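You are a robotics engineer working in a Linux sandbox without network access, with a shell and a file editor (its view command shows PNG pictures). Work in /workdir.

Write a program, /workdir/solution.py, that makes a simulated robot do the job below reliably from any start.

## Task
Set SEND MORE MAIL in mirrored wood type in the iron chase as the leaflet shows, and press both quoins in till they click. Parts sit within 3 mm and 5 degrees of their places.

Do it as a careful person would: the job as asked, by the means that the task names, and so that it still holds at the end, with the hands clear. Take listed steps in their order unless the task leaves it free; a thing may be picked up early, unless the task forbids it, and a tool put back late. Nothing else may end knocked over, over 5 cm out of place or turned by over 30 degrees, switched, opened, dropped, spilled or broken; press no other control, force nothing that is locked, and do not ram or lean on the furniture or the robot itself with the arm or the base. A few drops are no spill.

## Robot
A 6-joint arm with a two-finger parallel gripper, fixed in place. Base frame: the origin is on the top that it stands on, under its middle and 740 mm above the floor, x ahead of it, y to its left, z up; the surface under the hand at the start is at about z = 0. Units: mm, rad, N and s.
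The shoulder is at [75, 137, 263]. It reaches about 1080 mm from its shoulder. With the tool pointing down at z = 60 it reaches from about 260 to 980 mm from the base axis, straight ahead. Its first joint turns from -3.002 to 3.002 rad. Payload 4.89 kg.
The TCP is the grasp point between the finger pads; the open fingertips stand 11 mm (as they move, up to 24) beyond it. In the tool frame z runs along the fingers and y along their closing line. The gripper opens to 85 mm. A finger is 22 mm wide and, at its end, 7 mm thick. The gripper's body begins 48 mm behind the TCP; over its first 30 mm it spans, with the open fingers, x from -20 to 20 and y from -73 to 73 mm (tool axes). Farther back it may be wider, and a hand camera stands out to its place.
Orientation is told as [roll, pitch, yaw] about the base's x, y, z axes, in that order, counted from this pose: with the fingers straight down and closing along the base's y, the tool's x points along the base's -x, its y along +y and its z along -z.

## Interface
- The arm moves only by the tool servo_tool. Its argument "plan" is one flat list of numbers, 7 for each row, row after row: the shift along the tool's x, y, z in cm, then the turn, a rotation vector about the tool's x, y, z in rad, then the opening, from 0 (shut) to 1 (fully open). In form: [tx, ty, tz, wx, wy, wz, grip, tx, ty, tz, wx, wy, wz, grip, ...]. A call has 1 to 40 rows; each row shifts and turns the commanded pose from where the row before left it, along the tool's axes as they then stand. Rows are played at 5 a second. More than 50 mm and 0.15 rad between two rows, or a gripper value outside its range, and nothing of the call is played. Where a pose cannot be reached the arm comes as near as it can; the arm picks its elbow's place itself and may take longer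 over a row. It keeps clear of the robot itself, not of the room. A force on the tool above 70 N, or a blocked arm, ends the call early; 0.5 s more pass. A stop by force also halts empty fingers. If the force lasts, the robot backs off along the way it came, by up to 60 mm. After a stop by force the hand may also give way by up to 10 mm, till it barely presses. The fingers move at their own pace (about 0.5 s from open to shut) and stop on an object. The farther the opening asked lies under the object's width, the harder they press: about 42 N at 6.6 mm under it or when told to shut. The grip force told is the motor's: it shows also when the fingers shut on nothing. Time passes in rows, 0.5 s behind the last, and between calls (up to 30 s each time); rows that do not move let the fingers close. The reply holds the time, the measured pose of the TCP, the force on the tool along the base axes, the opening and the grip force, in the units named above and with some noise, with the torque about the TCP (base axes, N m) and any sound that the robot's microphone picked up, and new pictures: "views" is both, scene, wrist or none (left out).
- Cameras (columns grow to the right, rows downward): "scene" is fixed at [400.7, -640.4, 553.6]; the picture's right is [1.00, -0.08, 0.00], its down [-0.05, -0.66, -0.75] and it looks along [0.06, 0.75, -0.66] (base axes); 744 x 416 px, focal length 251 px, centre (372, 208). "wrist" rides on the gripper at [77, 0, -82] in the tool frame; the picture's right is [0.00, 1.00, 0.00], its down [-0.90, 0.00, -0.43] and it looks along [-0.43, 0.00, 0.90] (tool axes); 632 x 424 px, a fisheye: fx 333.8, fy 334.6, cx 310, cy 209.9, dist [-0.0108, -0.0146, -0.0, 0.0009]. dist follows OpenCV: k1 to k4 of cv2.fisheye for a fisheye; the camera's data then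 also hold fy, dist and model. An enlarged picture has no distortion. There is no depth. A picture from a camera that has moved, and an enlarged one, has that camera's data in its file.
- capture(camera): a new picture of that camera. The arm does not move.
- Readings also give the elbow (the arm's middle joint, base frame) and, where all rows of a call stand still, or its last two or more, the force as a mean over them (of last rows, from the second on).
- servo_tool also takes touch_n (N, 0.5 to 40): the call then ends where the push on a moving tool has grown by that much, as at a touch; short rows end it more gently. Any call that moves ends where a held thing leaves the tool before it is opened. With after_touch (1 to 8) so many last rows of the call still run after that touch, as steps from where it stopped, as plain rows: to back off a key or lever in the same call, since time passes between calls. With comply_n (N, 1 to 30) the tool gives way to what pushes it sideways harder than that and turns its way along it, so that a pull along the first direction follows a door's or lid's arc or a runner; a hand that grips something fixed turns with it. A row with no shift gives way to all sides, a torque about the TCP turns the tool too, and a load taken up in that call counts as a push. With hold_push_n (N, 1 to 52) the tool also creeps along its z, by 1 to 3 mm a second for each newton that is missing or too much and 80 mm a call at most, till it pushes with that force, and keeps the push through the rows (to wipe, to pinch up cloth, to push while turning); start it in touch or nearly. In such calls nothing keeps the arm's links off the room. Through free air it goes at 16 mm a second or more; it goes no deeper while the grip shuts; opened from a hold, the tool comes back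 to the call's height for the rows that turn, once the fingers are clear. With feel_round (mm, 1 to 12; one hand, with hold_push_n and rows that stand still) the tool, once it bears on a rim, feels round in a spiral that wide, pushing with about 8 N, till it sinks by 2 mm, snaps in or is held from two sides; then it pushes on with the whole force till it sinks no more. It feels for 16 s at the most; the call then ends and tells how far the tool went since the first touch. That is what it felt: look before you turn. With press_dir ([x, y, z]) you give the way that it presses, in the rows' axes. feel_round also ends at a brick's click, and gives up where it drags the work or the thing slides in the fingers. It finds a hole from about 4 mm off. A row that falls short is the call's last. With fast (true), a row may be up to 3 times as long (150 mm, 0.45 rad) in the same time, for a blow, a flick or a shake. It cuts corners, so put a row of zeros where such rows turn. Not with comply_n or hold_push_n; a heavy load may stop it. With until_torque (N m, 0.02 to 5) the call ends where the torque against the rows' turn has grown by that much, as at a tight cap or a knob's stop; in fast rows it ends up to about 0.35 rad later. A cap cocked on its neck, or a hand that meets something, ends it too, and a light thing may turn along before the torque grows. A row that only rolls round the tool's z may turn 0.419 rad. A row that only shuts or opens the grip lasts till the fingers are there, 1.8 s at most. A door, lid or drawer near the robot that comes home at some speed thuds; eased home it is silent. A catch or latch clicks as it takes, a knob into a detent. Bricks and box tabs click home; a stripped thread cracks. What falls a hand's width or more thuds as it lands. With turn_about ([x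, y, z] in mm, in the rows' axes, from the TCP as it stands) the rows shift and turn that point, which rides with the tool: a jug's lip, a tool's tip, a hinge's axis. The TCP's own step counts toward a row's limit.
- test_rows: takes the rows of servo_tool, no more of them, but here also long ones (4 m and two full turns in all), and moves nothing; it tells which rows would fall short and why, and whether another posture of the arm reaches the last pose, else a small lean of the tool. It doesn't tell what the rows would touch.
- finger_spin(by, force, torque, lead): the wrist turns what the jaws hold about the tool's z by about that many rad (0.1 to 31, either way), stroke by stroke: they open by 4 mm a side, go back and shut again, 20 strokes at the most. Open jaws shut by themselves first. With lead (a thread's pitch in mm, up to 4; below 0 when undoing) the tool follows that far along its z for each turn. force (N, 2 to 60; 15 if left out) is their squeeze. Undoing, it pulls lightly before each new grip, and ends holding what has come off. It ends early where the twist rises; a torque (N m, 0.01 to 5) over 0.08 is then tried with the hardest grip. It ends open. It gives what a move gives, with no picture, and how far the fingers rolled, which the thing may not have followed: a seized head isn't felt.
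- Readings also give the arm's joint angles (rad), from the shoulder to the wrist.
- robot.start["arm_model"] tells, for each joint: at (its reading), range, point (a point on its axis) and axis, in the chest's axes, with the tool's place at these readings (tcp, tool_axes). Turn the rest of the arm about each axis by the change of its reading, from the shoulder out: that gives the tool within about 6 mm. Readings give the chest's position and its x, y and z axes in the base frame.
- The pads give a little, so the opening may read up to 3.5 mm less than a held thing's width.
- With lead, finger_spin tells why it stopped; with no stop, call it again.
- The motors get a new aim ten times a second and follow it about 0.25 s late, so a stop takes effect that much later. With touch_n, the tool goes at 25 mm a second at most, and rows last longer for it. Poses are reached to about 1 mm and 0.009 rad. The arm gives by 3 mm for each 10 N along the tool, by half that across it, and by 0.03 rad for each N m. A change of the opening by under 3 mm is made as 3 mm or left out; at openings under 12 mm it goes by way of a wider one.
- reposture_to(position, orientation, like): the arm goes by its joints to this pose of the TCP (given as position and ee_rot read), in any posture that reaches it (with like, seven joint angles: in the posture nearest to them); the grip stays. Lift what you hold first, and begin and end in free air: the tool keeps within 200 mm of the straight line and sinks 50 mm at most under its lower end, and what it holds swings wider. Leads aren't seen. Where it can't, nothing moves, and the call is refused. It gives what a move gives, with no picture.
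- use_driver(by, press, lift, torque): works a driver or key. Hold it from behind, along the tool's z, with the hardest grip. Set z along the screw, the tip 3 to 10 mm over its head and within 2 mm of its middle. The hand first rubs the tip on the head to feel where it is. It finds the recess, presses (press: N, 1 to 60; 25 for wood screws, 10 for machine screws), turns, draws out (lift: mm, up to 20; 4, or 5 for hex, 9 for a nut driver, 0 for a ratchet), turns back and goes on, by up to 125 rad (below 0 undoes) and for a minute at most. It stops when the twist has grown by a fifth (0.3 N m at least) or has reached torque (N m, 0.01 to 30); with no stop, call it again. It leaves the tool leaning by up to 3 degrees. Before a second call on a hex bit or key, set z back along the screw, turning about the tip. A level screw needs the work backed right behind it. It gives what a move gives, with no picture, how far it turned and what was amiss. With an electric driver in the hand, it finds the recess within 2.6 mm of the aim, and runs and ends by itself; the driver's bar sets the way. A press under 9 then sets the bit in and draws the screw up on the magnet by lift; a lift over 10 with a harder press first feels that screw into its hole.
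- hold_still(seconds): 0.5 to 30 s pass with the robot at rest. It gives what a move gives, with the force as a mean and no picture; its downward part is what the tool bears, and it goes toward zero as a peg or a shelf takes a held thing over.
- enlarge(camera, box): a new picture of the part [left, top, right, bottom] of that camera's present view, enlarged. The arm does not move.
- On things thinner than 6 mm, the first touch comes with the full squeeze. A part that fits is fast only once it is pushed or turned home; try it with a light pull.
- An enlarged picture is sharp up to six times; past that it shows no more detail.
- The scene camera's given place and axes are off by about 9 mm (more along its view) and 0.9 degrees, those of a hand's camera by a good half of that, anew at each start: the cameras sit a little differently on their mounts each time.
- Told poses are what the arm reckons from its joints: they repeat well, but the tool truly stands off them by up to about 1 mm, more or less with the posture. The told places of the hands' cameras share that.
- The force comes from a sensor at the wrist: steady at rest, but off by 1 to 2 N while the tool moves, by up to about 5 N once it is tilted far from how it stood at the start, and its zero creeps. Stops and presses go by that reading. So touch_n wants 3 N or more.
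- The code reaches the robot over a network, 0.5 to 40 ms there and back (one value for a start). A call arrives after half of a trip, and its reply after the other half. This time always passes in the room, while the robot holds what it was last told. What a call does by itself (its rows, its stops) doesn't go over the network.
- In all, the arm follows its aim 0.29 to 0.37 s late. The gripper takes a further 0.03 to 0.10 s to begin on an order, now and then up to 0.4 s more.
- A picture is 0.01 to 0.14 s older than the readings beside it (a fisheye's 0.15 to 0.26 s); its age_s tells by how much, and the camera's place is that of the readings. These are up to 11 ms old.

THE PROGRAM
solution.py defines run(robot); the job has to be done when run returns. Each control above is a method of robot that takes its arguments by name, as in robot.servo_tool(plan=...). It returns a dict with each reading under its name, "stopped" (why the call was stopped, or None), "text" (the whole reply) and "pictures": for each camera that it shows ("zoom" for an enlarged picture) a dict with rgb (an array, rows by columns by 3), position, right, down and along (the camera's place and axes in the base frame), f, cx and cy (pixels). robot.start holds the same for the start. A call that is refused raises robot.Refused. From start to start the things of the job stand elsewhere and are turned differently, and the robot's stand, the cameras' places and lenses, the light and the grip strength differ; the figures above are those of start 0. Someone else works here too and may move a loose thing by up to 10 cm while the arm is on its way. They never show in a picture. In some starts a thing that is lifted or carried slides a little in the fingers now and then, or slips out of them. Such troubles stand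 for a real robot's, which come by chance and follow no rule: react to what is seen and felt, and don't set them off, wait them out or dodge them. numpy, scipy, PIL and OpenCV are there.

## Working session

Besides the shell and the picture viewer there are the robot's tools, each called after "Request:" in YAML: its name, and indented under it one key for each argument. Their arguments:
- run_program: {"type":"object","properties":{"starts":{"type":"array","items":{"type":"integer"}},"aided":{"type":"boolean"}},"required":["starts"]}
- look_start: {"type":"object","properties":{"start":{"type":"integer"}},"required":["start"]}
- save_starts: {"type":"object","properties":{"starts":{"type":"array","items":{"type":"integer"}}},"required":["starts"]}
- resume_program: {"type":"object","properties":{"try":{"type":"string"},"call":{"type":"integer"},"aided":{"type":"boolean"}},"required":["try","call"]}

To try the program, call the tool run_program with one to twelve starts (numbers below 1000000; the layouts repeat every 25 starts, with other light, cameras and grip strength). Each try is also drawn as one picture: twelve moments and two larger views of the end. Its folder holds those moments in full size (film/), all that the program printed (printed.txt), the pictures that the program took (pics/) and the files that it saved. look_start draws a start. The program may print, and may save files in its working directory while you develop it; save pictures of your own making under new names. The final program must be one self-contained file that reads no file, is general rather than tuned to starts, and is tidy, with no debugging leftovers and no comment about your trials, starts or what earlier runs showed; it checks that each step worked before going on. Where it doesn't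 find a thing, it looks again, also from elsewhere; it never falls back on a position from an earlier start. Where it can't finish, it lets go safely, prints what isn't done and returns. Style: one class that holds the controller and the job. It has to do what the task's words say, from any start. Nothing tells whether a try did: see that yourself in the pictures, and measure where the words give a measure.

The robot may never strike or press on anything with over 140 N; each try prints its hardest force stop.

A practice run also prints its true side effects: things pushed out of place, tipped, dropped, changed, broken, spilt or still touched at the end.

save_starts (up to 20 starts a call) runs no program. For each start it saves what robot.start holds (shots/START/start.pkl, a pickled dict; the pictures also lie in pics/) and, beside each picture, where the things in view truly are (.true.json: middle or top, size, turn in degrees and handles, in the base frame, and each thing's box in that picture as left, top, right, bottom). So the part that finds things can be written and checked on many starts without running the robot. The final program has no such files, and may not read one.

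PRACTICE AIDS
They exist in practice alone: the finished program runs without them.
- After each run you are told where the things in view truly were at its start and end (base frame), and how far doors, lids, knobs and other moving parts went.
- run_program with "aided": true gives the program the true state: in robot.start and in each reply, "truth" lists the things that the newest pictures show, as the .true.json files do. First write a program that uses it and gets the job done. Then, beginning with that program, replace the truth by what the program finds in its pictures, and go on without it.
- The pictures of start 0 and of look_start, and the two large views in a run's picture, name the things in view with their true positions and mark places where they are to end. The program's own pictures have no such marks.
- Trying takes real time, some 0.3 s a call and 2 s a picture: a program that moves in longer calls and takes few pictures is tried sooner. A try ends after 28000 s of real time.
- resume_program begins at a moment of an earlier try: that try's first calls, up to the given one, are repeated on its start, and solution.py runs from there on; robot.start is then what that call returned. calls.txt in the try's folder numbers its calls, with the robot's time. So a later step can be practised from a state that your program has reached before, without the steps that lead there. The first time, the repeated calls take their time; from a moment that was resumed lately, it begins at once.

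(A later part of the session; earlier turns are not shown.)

```bash
cd /workdir; cat src/20_vision_math.py src/30_class.py; cat t1.py
```

```text
def project(view, points):
    """Pixel indices (column, row) of points in a view."""
    local = (points - view.position) @ view.axes
    x, y, z = local[..., 0], local[..., 1], local[..., 2]
    if view.dist is None:
        scale = 1 / np.maximum(z, 1e-3)
    else:
        radius = np.maximum(np.hypot(x, y), 1e-9)
        angle = np.arctan2(radius, z)
        scale = angle * np.polyval(np.r_[view.dist[::-1], 1], angle ** 2) / radius
    return np.stack([view.fx * x * scale + view.cx - 0.5, view.fy * y * scale + view.cy - 0.5], axis=-1)


def sample(image, pixels):
    """Image values at pixel positions, linearly interpolated."""
    where = [pixels[..., 1], pixels[..., 0]]
    if image.ndim == 2:
        return map_coordinates(image, where, order=1, mode="nearest")
    return np.stack([map_coordinates(image[..., k], where, order=1, mode="nearest")
                     for k in range(image.shape[2])], axis=-1)


def is_seen(view, pixels):
    """Whether pixels lie in the picture and clear of the hand."""
    rows, columns = view.free.shape
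    u, v = np.rint(pixels[..., 0]), np.rint(pixels[..., 1])
    inside = (u >= 1) & (u < columns - 1) & (v >= 1) & (v < rows - 1)
    return inside & view.free[np.clip(v, 0, rows - 1).astype(int), np.clip(u, 0, columns - 1).astype(int)]


def level_grid(centre, yaw, size, step):
    """Points of a level rectangle; columns run along its x axis, rows along its y axis."""
    x, y = np.meshgrid(*[(np.arange(n) - (n - 1) / 2) * step for n in np.rint(np.array(size) / step).astype(int)])
    return np.asarray(centre, float) + x[..., None] * heading(yaw) + y[..., None] * heading(yaw + PI / 2)


def rectify(view, grid):
    """The view's colours on a grid of points, and where these are seen."""
    pixels = project(view, grid)
    seen = is_seen(view, pixels)
    pixels = np.clip(pixels, -10, 5000).astype(np.float32)
    return cv2.remap(view.rgb, pixels, None, cv2.INTER_LINEAR, borderMode=cv2.BORDER_REPLICATE), seen


def log_grey(rgb):
    return np.log(rgb.mean(axis=-1) + 8).astype(np.float32)


def chase_candidates(view, centre, size, step, yaws):
    """Places where a view shows a dark frame of the chase's size: (score, centre, yaw), best first."""
    found = []
    middle = (INNER + OUTER) / 2
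    for yaw in yaws:
        grid = level_grid([centre[0], centre[1], 16], yaw, (size, size), step)
        rgb, seen = rectify(view, grid)
        grey, sides = log_grey(rgb), []
        for axis in (0, 1):
            window = [max(1, int(6 / step))] * 2
            window[1 - axis] = int(1.8 * INNER[1 - axis] / step)
            band = cv2.blur(grey, tuple(window))
            band[cv2.blur(seen.astype(np.float32), tuple(window)) < 0.7] = np.nan
            for sign in (-1, 1):
                on, inside, outside = (np.roll(band, -sign * round((middle[axis] + shift) / step), 1 - axis)
                                       for shift in (0, -22, 22))
                sides.append(np.clip(np.nan_to_num(np.minimum(inside, outside) - on), -1, 0.6))
        score = (np.mean(sides, axis=0) + np.min(sides, axis=0)) / 2
        score = cv2.GaussianBlur(score, (0, 0), 1.0)
        peaks = np.argwhere((score == maximum_filter(score, int(60 / step))) & (score > 0.05))
        found += [(float(score[r, c]), grid[r, c] * [1, 1, 0], yaw) for r, c in peaks]
    kept = []
    for candidate in sorted(found, key=lambda c: -c[0]):
        if all(np.linalg.norm(candidate[1] - other[1]) > 60 for other in kept):
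            kept.append(candidate)
    return kept


def chase_edges(eye):
    """The dark frame's outlines as seen from a place in the chase's frame: points and outward normals."""
    points, normals = [], []
    for axis, sign in product((0, 1), (-1, 1)):
        offset = sign * eye[axis]
        for half, outwards, beyond in ((OUTER, 1, offset > OUTER[axis]), (INNER, -1, offset < INNER[axis])):
            line = np.zeros((21, 3))
            line[:, axis] = sign * half[axis]
            line[:, 1 - axis] = np.linspace(-0.85, 0.85, 21) * INNER[1 - axis]
            line[:, 2] = BED if beyond else RIM
            if not beyond:
                line[:, axis] -= sign * outwards * 0.15
                line[:, 2] -= 0.15
            points.append(line)
            normals.append(np.tile(np.eye(3)[axis] * sign * outwards, (21, 1)))
    return np.concatenate(points), np.concatenate(normals)


def edge_pixels(view, image, points, normals, reach):
    """Where the image rises most steeply along each normal, and which of these places count."""
    shifts = np.linspace(-reach, reach, 41)
    pixels = project(view, points[:, None] + shifts[:, None] * normals[:, None])
    slope = gaussian_filter(sample(image, pixels), (0, 1.5), order=(0, 1), mode="nearest")
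    best = np.clip(slope.argmax(axis=1), 1, 39)
    before, peak, after = (slope[np.arange(len(best)), best + k] for k in (-1, 0, 1))
    fraction = np.clip((after - before) / np.maximum(2 * (2 * peak - before - after), 1e-9), -0.5, 0.5)
    shift = shifts[best] + fraction * (shifts[1] - shifts[0])
    good = is_seen(view, pixels).all(axis=1) & (best > 1) & (best < 39) & (peak > 0.15 * np.median(peak))
    return project(view, points + shift[:, None] * normals), good


def edge_misfit(view, points, normals, pixels):
    """How far found edge pixels lie from the edges through these points, in mm along the normals."""
    here = project(view, points)
    along = unit(project(view, points + np.cross(UP, normals)) - here)
    across = np.stack([-along[:, 1], along[:, 0]], axis=-1)
    return dot(pixels - here, across) / dot(project(view, points + normals) - here, across)


class Compositor:
    """Drives the robot, and sets the forme with it."""

    def __init__(self, robot):
        self.robot = robot
        self.reading = robot.start
        self.position, self.axes = self.measured()      # the pose that the arm was last told
        self.opening = FULL_OPENING                     # the opening that the fingers were last told
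        self.mount = np.zeros(6)                        # how the hand camera sits off its given place
        self.table = 0.0
        self.chase = None
        self.stand = None
        self.parts = []
        self.load = None

    # ------------------------------------------------------------------ moving

    def measured(self):
        axes = Rotation.from_euler("xyz", self.reading["ee_rot"]).as_matrix() @ TOOL_DOWN
        return np.array(self.reading["position"], float), axes

    def rows(self, positions, axes):
        """The plan rows that lead from the present pose through the given ones."""
        from_positions = np.concatenate([[self.position], positions[:-1]])
        from_axes = np.concatenate([[self.axes], axes[:-1]])
        shifts = np.einsum("nji,nj->ni", from_axes, positions - from_positions) / 10
        turns = turn_vector(from_axes.transpose(0, 2, 1) @ axes)
        return np.column_stack([shifts, turns, np.full(len(shifts), self.opening / FULL_OPENING)])

    def play(self, positions, axes, **options):
        """Moves through the poses. Returns why the arm stopped early, or None."""
        for first in range(0, len(positions), 40):
            leg, leg_axes = positions[first:first + 40], axes[first:first + 40]
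            self.reading = self.robot.servo_tool(plan=self.rows(leg, leg_axes).ravel().tolist(), **options)
            position, measured_axes = self.measured()
            stopped = self.reading["stopped"]
            if not stopped:
                error, twist = position - leg[-1], turn_vector(measured_axes @ leg_axes[-1].T)
                trust = 1.0 if np.linalg.norm(error) > 1.6 else 0.3 * (np.linalg.norm(leg[-1] - self.position) > 12)
                self.position = leg[-1] + trust * error
                self.axes = measured_axes if np.linalg.norm(twist) > 0.014 else leg_axes[-1]
            elif "row's line" in stopped and np.allclose(leg_axes, self.axes):
                way = unit(leg[-1] - self.position)
                self.position = self.position + way * dot(position - self.position, way)
                return stopped
            else:
                self.position, self.axes = position, measured_axes
                return stopped
        return None

    def line(self, position, axes=None, step=40.0):
        """Poses on a straight line from the present one."""
        vector = turn_vector((self.axes if axes is None else axes) @ self.axes.T)
        angle = np.linalg.norm(vector)
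        count = int(max(1, np.ceil(np.linalg.norm(position - self.position) / step), np.ceil(angle / 0.12)))
        t = np.arange(1, count + 1) / count
        return self.position + t[:, None] * (position - self.position), turn(unit(vector), t * angle) @ self.axes

    def move(self, position, axes=None, step=40.0, **options):
        return self.play(*self.line(position, axes, step), **options)

    def rest(self, rows=1):
        return self.play(np.tile(self.position, (rows, 1)), np.tile(self.axes, (rows, 1, 1)))

    def touch(self, shift, force=3.0):
        """Goes slowly by the shift till something is felt. Returns whether it was."""
        return self.move(self.position + shift, step=2.0, touch_n=force) is not None

    def set_opening(self, opening):
        if opening != self.opening:
            self.opening = opening
            self.rest()

    @staticmethod
    def sweep(start, end):
        """Poses between two (position, axes) pairs, turning the wrist's joints evenly."""
        first, last = posture(*start).angles, posture(*end).angles
        count = int(max(1, np.ceil(np.linalg.norm(end[0] - start[0]) / 40),
                        np.ceil((np.abs(last - first)[1:3].sum()
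                                 + abs((last - first) @ [1, 0, 0, -1]) + 0.5 * abs(last[0] - first[0])) / 0.13)))
        t = np.arange(1, count + 1)[:, None] / count
        return start[0] + t * (end[0] - start[0]), axes_at(first + t * (last - first))

    def stand_distance(self, points):
        """Distance from points to the ridge that the two leaflet stands form."""
        if self.stand is None:
            return points[..., 2] - STAND_HEIGHT
        local = (points - self.stand.centre) @ self.stand.axes
        y, z = np.minimum(local[..., 1], STAND_DEPTH - local[..., 1]), local[..., 2]
        slope = unit(np.array([STAND_LEAN, STAND_HEIGHT]))
        off = z * slope[0] - y * slope[1]
        past = y * slope[0] + z * slope[1] - np.hypot(STAND_LEAN, STAND_HEIGHT)
        profile = np.where((past > 0) & (y < STAND_LEAN), np.hypot(y - STAND_LEAN, z - STAND_HEIGHT),
                           np.maximum(off, z - STAND_HEIGHT))
        beside = np.abs(local[..., 0]) - STAND_HALF_WIDTH
        return np.hypot(np.maximum(profile, 0), np.maximum(beside, 0)) + np.minimum(np.maximum(profile, beside), 0)

import pickle,time,numpy as np,main as m
from main import *
np.set_printoptions(suppress=True,precision=2)
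def mk(p):
    return Record(rgb=p['rgb'].astype(np.float32),position=p['position'],axes=np.array([p['right'],p['down'],p['along']]).T,fx=p['f'],fy=p.get('fy',p['f']),cx=p['cx'],cy=p['cy'],dist=p.get('dist'),free=np.ones(p['rgb'].shape[:2],bool))
for s in range(12):
    d=pickle.load(open(f'shots/{s}/start.pkl','rb'))
    for c in ('scene','wrist'):
        t=time.time();r=chase_candidates(mk(d['pictures'][c]),[350,0],2000,4,np.arange(0,PI,PI/30))
        print(s,c,[(round(a,2),b[:2].round().tolist(),round(np.degrees(y))) for a,b,y in r[:3]],round(time.time()-t,1))
# check collision model with run 010
j=Compositor(Record(start=d)); j.stand=Record(centre=np.array([648.3,19.5,0]),axes=spin(np.radians(44.3)))
for p in ([1042.3,-179.4,76.6],[1060.1,-181.9,69.4]):
    R=tool_axes(heading(np.radians(13.)),PI/4); c,r,w=arm_balls(np.array([p]),R[None]); dd=j.stand_distance(c)-r; print(dd.min(),dd.argmin(),posture(np.array(p),R).angles)
```

View /workdir/start0/pics/000_scene.png

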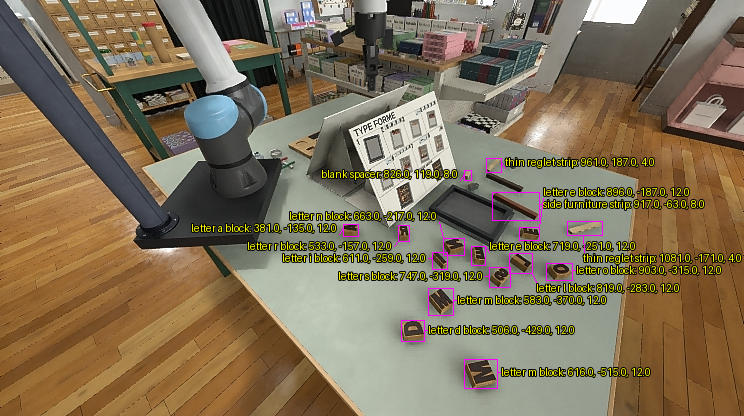

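View /workdir/start0/pics/000_wrist.png

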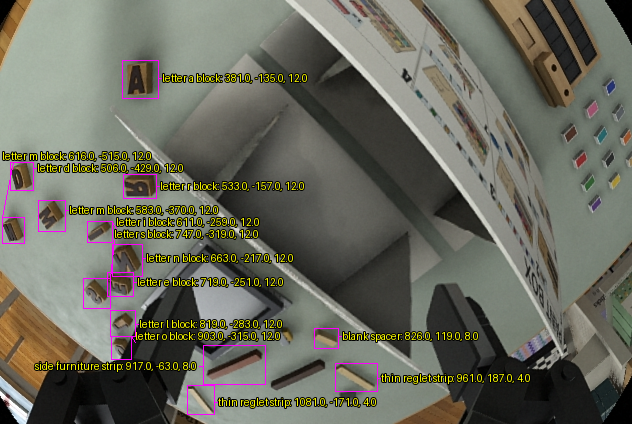

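```bash
cd /workdir; ls v runs runs/003* runs/004*/pics; cat dv.py mont.py lib1.py; cat shots/0/*scene*.true.json shots/0/pics/*scene*.true.json 2>/dev/null | head -c 2500
```

```text
runs:
002_start1
003_start0
004_start0
005_start0
006_start0
007_start0
008_start0
009_start0
010_start0
011_start0

runs/003_start0:
calls.txt
film
film.png
pics
printed.txt
solution.py

runs/004_start0/pics:
000_scene.json
000_scene.png
000_wrist.json
000_wrist.png
003_scene.json
003_scene.png
003_wrist.json
003_wrist.png
004_zoom.json
004_zoom.png
005_zoom.json
005_zoom.png
006_zoom.json
006_zoom.png
007_zoom.json
007_zoom.png
008_zoom.json
008_zoom.png

v:
a.png
b.png
l1.png
l2.png
l3.png
sc0.png
sc1.png
w.png
import json,glob,cv2,numpy as np
from scipy.spatial.transform import Rotation as Rot
from scipy.ndimage import map_coordinates, gaussian_filter
from scipy.optimize import least_squares
def load(f):
    c=json.load(open(f[:-4]+'.json'))
    c={k:(np.array(v) if isinstance(v,list) else v) for k,v in c.items()}
    c['rgb']=cv2.imread(f)[:,:,::-1].copy(); c['file']=f; return c
def pose(c,he):
    R=np.array([c['right'],c['down'],c['along']]).T
    U,_,V=np.linalg.svd(R);R=U@V
    return c['position']+R@he[:3],R@Rot.from_rotvec(he[3:]).as_matrix()
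def proj(c,P,he):
    p,R=pose(c,he); d=(P-p)@R
    if 'dist' in c:
        r=np.hypot(d[...,0],d[...,1]); th=np.arctan2(r,d[...,2]); k=c['dist']
        t=th*(1+k[0]*th**2+k[1]*th**4+k[2]*th**6+k[3]*th**8)/np.maximum(r,1e-9)
        return np.stack([c['cx']+c['f']*t*d[...,0], c['cy']+c['fy']*t*d[...,1]],-1)
    return np.stack([c['cx']+c['f']*d[...,0]/d[...,2], c['cy']+c['f']*d[...,1]/d[...,2]],-1)
def Rz(a): return Rot.from_rotvec([0,0,a]).as_matrix()
def ortho(c,he,cen,yaw,z,w,h,res):
    x,y=np.meshgrid((np.arange(int(w/res))+.5)*res-w/2,h/2-(np.arange(int(h/res))+.5)*res)
    P=np.stack([x,y,0*x],-1)@Rz(yaw).T+np.array([cen[0],cen[1],z])
    uv=proj(c,P,he).astype(np.float32)-0.5
    return cv2.remap(c['rgb'],uv[...,0],uv[...,1],cv2.INTER_LINEAR)
def ray(c,u,v,he):
    p,R=pose(c,he); x=(u-c['cx'])/c['f']; y=(v-c['cy'])/c.get('fy',c['f'])
    if 'dist' in c:
        t=np.hypot(x,y); th=t;k=c['dist']
        for _ in range(10): th=t/(1+k[0]*th**2+k[1]*th**4+k[2]*th**6+k[3]*th**8)
        d=np.array([np.sin(th)*x/t,np.sin(th)*y/t,np.cos(th)])
    else: d=np.array([x,y,1.]); d/=np.linalg.norm(d)
    return p,R@d
def tri(rays):
    A=sum(np.eye(3)-np.outer(d,d) for p,d in rays); b=sum((np.eye(3)-np.outer(d,d))@p for p,d in rays)
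    X=np.linalg.solve(A,b); return X,[np.linalg.norm(np.cross(X-p,d)) for p,d in rays]
import sys,cv2,numpy as np
def mont(files,out,cols=3,w=500):
    ims=[]
    for f in files:
        i=cv2.imread(f) if isinstance(f,str) else f
        s=w/max(i.shape[1],i.shape[0]*1.0); i=cv2.resize(i,None,fx=s,fy=s,interpolation=cv2.INTER_AREA if s<1 else cv2.INTER_CUBIC)
        if isinstance(f,str): cv2.putText(i,f.split('/')[-1][:-4],(3,14),0,.5,(0,255,255),1)
        ims.append(i)
    h=max(i.shape[0] for i in ims); rows=(len(ims)+cols-1)//cols
    o=np.zeros((rows*h,cols*(w+1),3),np.uint8)
    for k,i in enumerate(ims): o[k//cols*h:k//cols*h+i.shape[0],k%cols*(w+1):k%cols*(w+1)+i.shape[1]]=i
    cv2.imwrite(out,o)
if __name__=='__main__':
    mont(sys.argv[4:],sys.argv[1],int(sys.argv[2]),int(sys.argv[3]))
import numpy as np, cv2, pickle
from scipy.spatial.transform import Rotation as Rot
np.set_printoptions(suppress=True,linewidth=200,precision=2)
R0=np.diag([-1.,1.,-1.]); UP=np.array([0,0,1.])
def rmat(rpy): return Rot.from_euler('xyz',rpy).as_matrix()@R0
def rv(v): return Rot.from_rotvec(v).as_matrix()
def Rz(a): return rv([0,0,a])
def hd(a): return np.array([np.cos(a),np.sin(a),0])
def tip(o): return np.interp(o,[0,17,30,44,60,85],[24.1,24.2,23.6,22.1,19.2,10.8])
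def ik(p,R):
    a=R[:,2]; W=p-242*a-[60,0,263]; rho=np.hypot(W[0],W[1])
    q1=np.arctan2(W[1],W[0])-np.arcsin(min(1,134/rho)); e=hd(q1); n=hd(q1+np.pi/2)
    u=np.cross(a,n);u/=np.linalg.norm(u); V=W-100*u; r,h=V@e,V[2]
    m=np.cross(u,a); y=R[:,1]
    return np.array([q1,np.hypot(r,h),np.arctan2(u[2],u@e),np.arcsin(a@n),np.arctan2(np.cross(m,y)@a,m@y)])
def wrist(q1,lean,side,q6):
    return Rz(q1)@rv([0,-lean,0])@rv([side,0,0])@R0@Rz(q6)
class Arm:
    def __init__(s,robot):
        s.r=robot; s.last=robot.start; s.g=85; s.sync()
    def sync(s):
        s.p=np.array(s.last['position'],float); s.R=rmat(s.last['ee_rot'])
    def play(s,poses,still=0,tag='',**kw):
        rows=[];p,R=s.p,s.R
        for p1,R1 in poses:
            rows.append(list(R.T@(p1-p)/10)+list(Rot.from_matrix(R.T@R1).as_rotvec())+[s.g/85]); p,R=p1,R1
        rows+=[[0]*6+[s.g/85]]*still
        for i in range(0,len(rows),40):
            s.last=s.r.servo_tool(plan=[float(x) for r in rows[i:i+40] for x in r],**kw)
            if s.last['stopped']: break
        m=np.array(s.last['position'])
        extra=[l for l in s.last['text'].split('\n') if l.split(':')[0] not in ('time','position','ee_rot','ft_force','mean force','torque','opening','gripper_force','joint angles','elbow','chest position','chest axes',"joints allow a turn about the tool's z of")]
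        print(tag,m,'err',m-p,np.round(Rot.from_matrix(rmat(s.last['ee_rot'])@R.T).as_rotvec()*1000),'F',s.last['ft_force'],'op',s.last['opening'],s.last['gripper_force'],'t',s.last['time'],[e[:70] for e in extra])
        if s.last['stopped']:
            d=p-s.p
            if np.allclose(R,s.R) and np.linalg.norm(d)>0: s.p=s.p+d*((m-s.p)@d)/(d@d)
            else: s.sync()
        else: s.p,s.R=p,R
        return s.last
    def go(s,p,R=None,step=40,**kw):
        R=s.R if R is None else R; p=np.array(p,float); w=Rot.from_matrix(R@s.R.T).as_rotvec()
        n=int(max(1,np.ceil(np.linalg.norm(p-s.p)/step),np.ceil(np.linalg.norm(w)/.13)))
        return s.play([(s.p+(p-s.p)*t,rv(w*t)@s.R) for t in np.arange(1,n+1)/n],**kw)
    def swing(s,p,R,**kw):
        p=np.array(p,float); A,B=ik(s.p,s.R),ik(p,R); print('   ik',B)
        n=int(max(1,np.ceil(np.linalg.norm(p-s.p)/40),np.ceil(np.abs(A-B)[[0,2,3,4]].sum()/.13)))
        out=[]
        for t in np.arange(1,n+1)/n:
            q=A+(B-A)*t; out.append((s.p+(p-s.p)*t,wrist(q[0],q[2],q[3],q[4])))
        return s.play(out,**kw)
    def grip(s,mm,**kw):
        s.g=mm; return s.play([],still=1,tag='grip',**kw)
    def touch(s,d,n=3,**kw): return s.go(s.p+d,step=2,touch_n=n,tag='touch',**kw)
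def down(xdir): return Rz(np.arctan2(-xdir[1],-xdir[0]))@R0
{"time_s": 0.0, "things": [{"name": "side furniture strip", "centre": [917.0, -63.0, 8.0], "size": [17.0, 143.0, 16.0], "yaw": 36.0, "tilt": 0, "foot_top_z": [0.0, 16.0], "box": [492, 192, 539, 220]}, {"name": "letter s block", "centre": [747.0, -319.0, 12.0], "size": [27.0, 42.0, 23.0], "yaw": -57.0, "tilt": 0, "foot_top_z": [0.0, 23.0], "box": [489, 267, 510, 287]}, {"name": "letter e block", "centre": [719.0, -251.0, 12.0], "size": [24.0, 42.0, 23.0], "yaw": -12.0, "tilt": 0, "foot_top_z": [0.0, 23.0], "box": [471, 246, 485, 265]}, {"name": "letter n block", "centre": [663.0, -217.0, 12.0], "size": [32.0, 42.0, 23.0], "yaw": 105.0, "tilt": 0, "foot_top_z": [0.0, 23.0], "box": [443, 238, 464, 255]}, {"name": "letter d block", "centre": [506.0, -429.0, 12.0], "size": [31.0, 42.0, 23.0], "yaw": -88.0, "tilt": 0, "foot_top_z": [0.0, 23.0], "box": [401, 320, 424, 341]}, {"name": "thin reglet strip", "centre": [961.0, 187.0, 4.0], "size": [114.0, 8.0, 16.0], "yaw": -137.0, "tilt": 90, "foot_top_z": [0.0, 9.0], "box": [486, 158, 501, 172]}, {"name": "letter m block", "centre": [616.0, -515.0, 12.0], "size": [35.0, 42.0, 23.0], "yaw": 96.0, "tilt": 0, "foot_top_z": [0.0, 23.0], "box": [464, 359, 497, 388]}, {"name": "letter o block", "centre": [903.0, -315.0, 12.0], "size": [29.0, 42.0, 23.0], "yaw": 99.0, "tilt": 0, "foot_top_z": [0.0, 23.0], "box": [546, 263, 572, 280]}, {"name": "letter r block", "centre": [533.0, -157.0, 12.0], "size": [26.0, 42.0, 23.0], "yaw": -2.0, "tilt": 0, "foot_top_z": [0.0, 23.0], "box": [398, 225, 409, 241]}, {"name": "letter e block", "centre": [896.0, -187.0, 12.0], "size": [24.0, 42.0, 23.0], "yaw": -109.0, "tilt": 0, "foot_top_z": [0.0, 23.0], "box": [519, 227, 539, 240]}, {"name": "thin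 reglet strip", "centre": [1081.0, -171.0, 4.0], "size": [114.0, 8.0, 16.0], "yaw": 13.0, "tilt": 90, "foot_top_z": [0.0, 9.0], "box": [567, 221, 602, 235]}, {"name": "letter m block", "centre": [583.0, -370.0, 12.0], "size": [35.0, 42.0, 23.0], "yaw": 27.0, "tilt": 0, "foot_top_z": [0.0, 23.0], "box": [428, 288, 453, 315]}, {"name": "letter a block", "centre": [381.0, -135.0, 12.0], "size": [30.0, 42.0, 23.0], "yaw": 86.0, "tilt": 0, "foot_top_z": [0.0, 23.0], "box": [343, 224, 358, 236]}, {"name": "letter i block", "centre": [611.0, -259.0, 12.0], "size": [13.0, 42.0, 23.0], "yaw": 25.0, "tilt": 0, "foot_top_z": [0.0, 23.0], "box": [432, 252, 447, 269]}, {"name": "letter l block", "centre": [819.0, -283.0, 12.0], "size": [22.0, 42.0, 23.0], "y
```

```bash
cd /workdir; python3 -c "
import cv2,glob
for f in sorted(glob.glob('v/*.png')): print(f,cv2.imread(f).shape)"; ls runs/*/pics | head -120; cat runs/009_start0/solution.py | tail -70
```

```text
v/a.png (1272, 1264, 3)
v/b.png (280, 1503, 3)
v/l1.png (1264, 1440, 3)
v/l2.png (1264, 1264, 3)
v/l3.png (1264, 1264, 3)
v/sc0.png (1248, 1488, 3)
v/sc1.png (1248, 1488, 3)
v/w.png (762, 1516, 3)
runs/002_start1/pics:
000_scene.json
000_scene.png
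000_wrist.json
000_wrist.png

runs/003_start0/pics:
000_scene.json
000_scene.png
000_wrist.json
000_wrist.png
001_zoom.json
001_zoom.png
002_zoom.json
002_zoom.png
003_zoom.json
003_zoom.png
004_zoom.json
004_zoom.png
005_zoom.json
005_zoom.png
006_zoom.json
006_zoom.png
007_zoom.json
007_zoom.png

runs/004_start0/pics:
000_scene.json
000_scene.png
000_wrist.json
000_wrist.png
003_scene.json
003_scene.png
003_wrist.json
003_wrist.png
004_zoom.json
004_zoom.png
005_zoom.json
005_zoom.png
006_zoom.json
006_zoom.png
007_zoom.json
007_zoom.png
008_zoom.json
008_zoom.png

runs/005_start0/pics:
000_scene.json
000_scene.png
000_wrist.json
000_wrist.png
003_wrist.json
003_wrist.png
005_zoom.json
005_zoom.png
006_zoom.json
006_zoom.png
007_zoom.json
007_zoom.png
008_zoom.json
008_zoom.png
009_zoom.json
009_zoom.png
010_zoom.json
010_zoom.png
011_zoom.json
011_zoom.png
012_zoom.json
012_zoom.png
013_wrist.json
013_wrist.png
014_zoom.json
014_zoom.png
015_zoom.json
015_zoom.png

runs/006_start0/pics:
000_scene.json
000_scene.png
000_wrist.json
000_wrist.png
003_wrist.json
003_wrist.png
005_zoom.json
005_zoom.png
006_wrist.json
006_wrist.png
007_zoom.json
007_zoom.png
008_wrist.json
008_wrist.png
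010_zoom.json
010_zoom.png
012_wrist.json
012_wrist.png
014_zoom.json
014_zoom.png
015_wrist.json
015_wrist.png
016_zoom.json
016_zoom.png
017_wrist.json
017_wrist.png
019_zoom.json
019_zoom.png
020_wrist.json
020_wrist.png
021_zoom.json
021_zoom.png
022_wrist.json
022_wrist.png
024_zoom.json
024_zoom.png
025_wrist.json
025_wrist.png
026_zoom.json
026_zoom.png
027_wrist.json
027_wrist.png
028_zoom.json
def Rz(a): return rv([0,0,a])
def hd(a): return np.array([np.cos(a),np.sin(a),0])
def tip(o): return np.interp(o,[0,17,30,44,60,85],[24.1,24.2,23.6,22.1,19.2,10.8])
def ik(p,R):
    a=R[:,2]; W=p-242*a-[60,0,263]; rho=np.hypot(W[0],W[1])
    q1=np.arctan2(W[1],W[0])-np.arcsin(min(1,134/rho)); e=hd(q1); n=hd(q1+np.pi/2)
    u=np.cross(a,n);u/=np.linalg.norm(u); V=W-100*u; r,h=V@e,V[2]
    m=np.cross(u,a); y=R[:,1]
    return np.array([q1,np.hypot(r,h),np.arctan2(u[2],u@e),np.arcsin(a@n),np.arctan2(np.cross(m,y)@a,m@y)])
def wrist(q1,lean,side,q6):
    return Rz(q1)@rv([0,-lean,0])@rv([side,0,0])@R0@Rz(q6)
class Arm:
    def __init__(s,robot):
        s.r=robot; s.last=robot.start; s.g=85; s.sync()
    def sync(s):
        s.p=np.array(s.last['position'],float); s.R=rmat(s.last['ee_rot'])
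    def play(s,poses,still=0,tag='',**kw):
        rows=[];p,R=s.p,s.R
        for p1,R1 in poses:
            rows.append(list(R.T@(p1-p)/10)+list(Rot.from_matrix(R.T@R1).as_rotvec())+[s.g/85]); p,R=p1,R1
        rows+=[[0]*6+[s.g/85]]*still
        for i in range(0,len(rows),40):
            s.last=s.r.servo_tool(plan=[float(x) for r in rows[i:i+40] for x in r],**kw)
            if s.last['stopped']: break
        m=np.array(s.last['position'])
        extra=[l for l in s.last['text'].split('\n') if l.split(':')[0] not in ('time','position','ee_rot','ft_force','mean force','torque','opening','gripper_force','joint angles','elbow','chest position','chest axes',"joints allow a turn about the tool's z of")]
        print(tag,m,'err',m-p,np.round(Rot.from_matrix(rmat(s.last['ee_rot'])@R.T).as_rotvec()*1000),'F',s.last['ft_force'],'op',s.last['opening'],s.last['gripper_force'],'t',s.last['time'],[e[:70] for e in extra])
        if s.last['stopped']:
            d=p-s.p
            if np.allclose(R,s.R) and np.linalg.norm(d)>0: s.p=s.p+d*((m-s.p)@d)/(d@d)
            else: s.sync()
        else: s.p,s.R=p,R
        return s.last
    def go(s,p,R=None,step=40,**kw):
        R=s.R if R is None else R; p=np.array(p,float); w=Rot.from_matrix(R@s.R.T).as_rotvec()
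        n=int(max(1,np.ceil(np.linalg.norm(p-s.p)/step),np.ceil(np.linalg.norm(w)/.13)))
        return s.play([(s.p+(p-s.p)*t,rv(w*t)@s.R) for t in np.arange(1,n+1)/n],**kw)
    def swing(s,p,R,**kw):
        p=np.array(p,float); A,B=ik(s.p,s.R),ik(p,R); print('   ik',B)
        n=int(max(1,np.ceil(np.linalg.norm(p-s.p)/40),np.ceil(np.abs(A-B)[[0,2,3,4]].sum()/.13)))
        out=[]
        for t in np.arange(1,n+1)/n:
            q=A+(B-A)*t; out.append((s.p+(p-s.p)*t,wrist(q[0],q[2],q[3],q[4])))
        return s.play(out,**kw)
    def grip(s,mm,**kw):
        s.g=mm; return s.play([],still=1,tag='grip',**kw)
    def touch(s,d,n=3,**kw): return s.go(s.p+d,step=2,touch_n=n,tag='touch',**kw)
def down(xdir): return Rz(np.arctan2(-xdir[1],-xdir[0]))@R0
def run(robot):
    a=Arm(robot)
    a.go([456,90,420])
    C=np.array([760.3,-81.6,0.]); Y=Rz(np.radians(45)); X_,Y_=Y[:,0],Y[:,1]
    def ch(x,y,z): return C+Y@[x,y,z]
    a.go([760,-200,400]); a.go([760,-200,80])
    L=[((747,-319),-57,27),((719,-251),-12,24),((663,-217),105,32),((506,-429),-88,31)]
    x=66.5
    for (px,py),yaw,w in L:
        ex=hd(np.radians(yaw))
        best=min((1,-1),key=lambda s:max(abs(ik(np.array([px,py,50.]),down(s*ex))[4]),abs(ik(ch(0,0,50),down(s*X_))[4])))
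        a.g=56; a.swing([px,py,70],down(best*ex),views='wrist')
        a.go([px,py,11+22.3]); a.grip(33); a.go([px,py,72],views='wrist')
        a.swing(ch(x-w/2-3,69-11,72),down(best*X_))
        a.go(ch(x-w/2-3,69-11,44)); a.touch([0,0,-10]); a.go(a.p+[0,0,.6])
        a.touch(X_*7); print('   X',Y.T@(a.last['position']-C),x-w/2)
        a.grip(47); a.go(a.p+[0,0,22]); a.g=0; a.go(ch(x-w/2,69-11-21-17,62),still=3); a.go(ch(x-w/2,69-11-21-17,41))
        a.touch(Y_*22); print('   Y',Y.T@(a.last['position']-C))
        a.go(a.p-Y_*3); a.go(a.p+[0,0,30],views='wrist')
        x-=w
    a.go(ch(0,0,100),down(-Y_),views='wrist'); 
    print(robot.test_rows(plan=[0,0,-5,0,0,0,0,-60,0,0,0,0,0,0]))
```

View /workdir/v/l3.png

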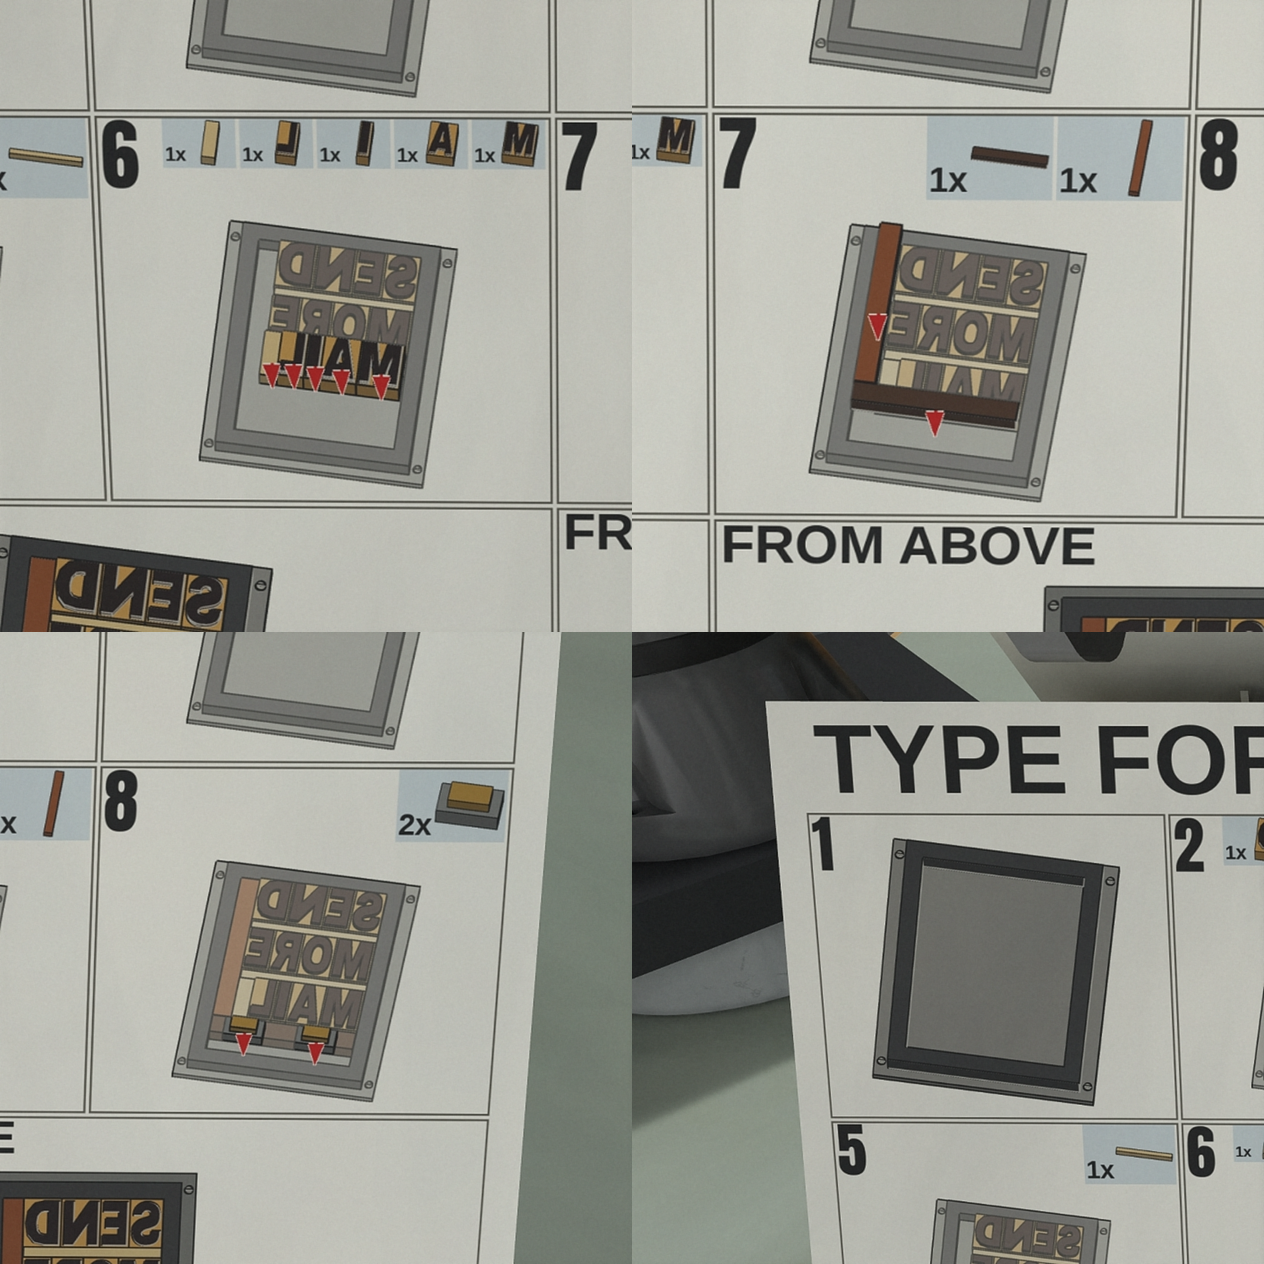

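View /workdir/v/l2.png

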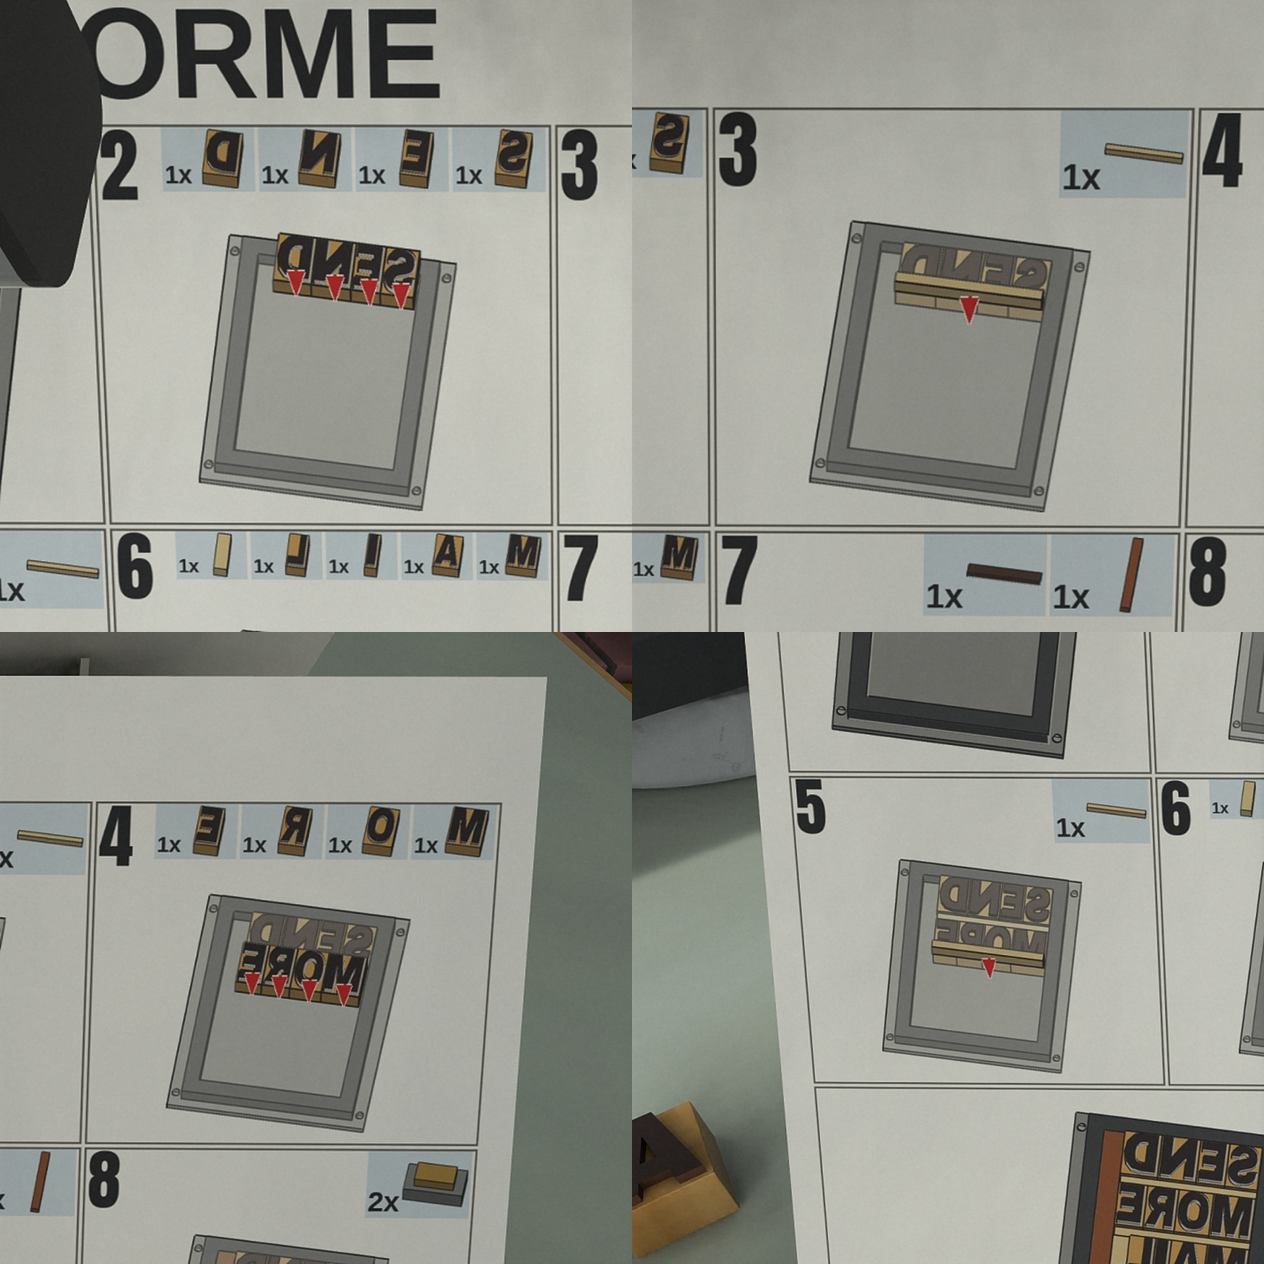

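```bash
cd /workdir; ls runs/006_start0/pics/*.png runs/009_start0/pics/*.png runs/011_start0/pics/*.png | tr '\n' ' '; python3 mont.py v/a.png 4 400 $(ls runs/006_start0/pics/*zoom.png | head -16)
```

```text
runs/006_start0/pics/000_scene.png runs/006_start0/pics/000_wrist.png runs/006_start0/pics/003_wrist.png runs/006_start0/pics/005_zoom.png runs/006_start0/pics/006_wrist.png runs/006_start0/pics/007_zoom.png runs/006_start0/pics/008_wrist.png runs/006_start0/pics/010_zoom.png runs/006_start0/pics/012_wrist.png runs/006_start0/pics/014_zoom.png runs/006_start0/pics/015_wrist.png runs/006_start0/pics/016_zoom.png runs/006_start0/pics/017_wrist.png runs/006_start0/pics/019_zoom.png runs/006_start0/pics/020_wrist.png runs/006_start0/pics/021_zoom.png runs/006_start0/pics/022_wrist.png runs/006_start0/pics/024_zoom.png runs/006_start0/pics/025_wrist.png runs/006_start0/pics/026_zoom.png runs/006_start0/pics/027_wrist.png runs/006_start0/pics/028_zoom.png runs/006_start0/pics/029_wrist.png runs/006_start0/pics/031_zoom.png runs/006_start0/pics/033_wrist.png runs/006_start0/pics/035_zoom.png runs/006_start0/pics/036_wrist.png runs/006_start0/pics/037_zoom.png runs/009_start0/pics/000_scene.png runs/009_start0/pics/000_wrist.png runs/009_start0/pics/005_wrist.png runs/009_start0/pics/008_wrist.png runs/009_start0/pics/023_wrist.png runs/009_start0/pics/025_wrist.png runs/009_start0/pics/029_wrist.png runs/009_start0/pics/043_wrist.png runs/009_start0/pics/045_wrist.png runs/009_start0/pics/049_wrist.png runs/009_start0/pics/064_wrist.png runs/009_start0/pics/065_wrist.png runs/009_start0/pics/069_wrist.png runs/009_start0/pics/084_wrist.png runs/009_start0/pics/085_wrist.png runs/011_start0/pics/000_scene.png runs/011_start0/pics/000_wrist.png runs/011_start0/pics/001_wrist.png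 runs/011_start0/pics/002_wrist.png runs/011_start0/pics/004_wrist.png runs/011_start0/pics/005_wrist.png runs/011_start0/pics/007_wrist.png runs/011_start0/pics/008_wrist.png runs/011_start0/pics/010_wrist.png runs/011_start0/pics/014_scene.png runs/011_start0/pics/014_wrist.png runs/011_start0/pics/015_zoom.png runs/011_start0/pics/016_scene.png runs/011_start0/pics/016_wrist.png runs/011_start0/pics/017_zoom.png runs/011_start0/pics/018_scene.png runs/011_start0/pics/018_wrist.png runs/011_start0/pics/019_zoom.png 
```

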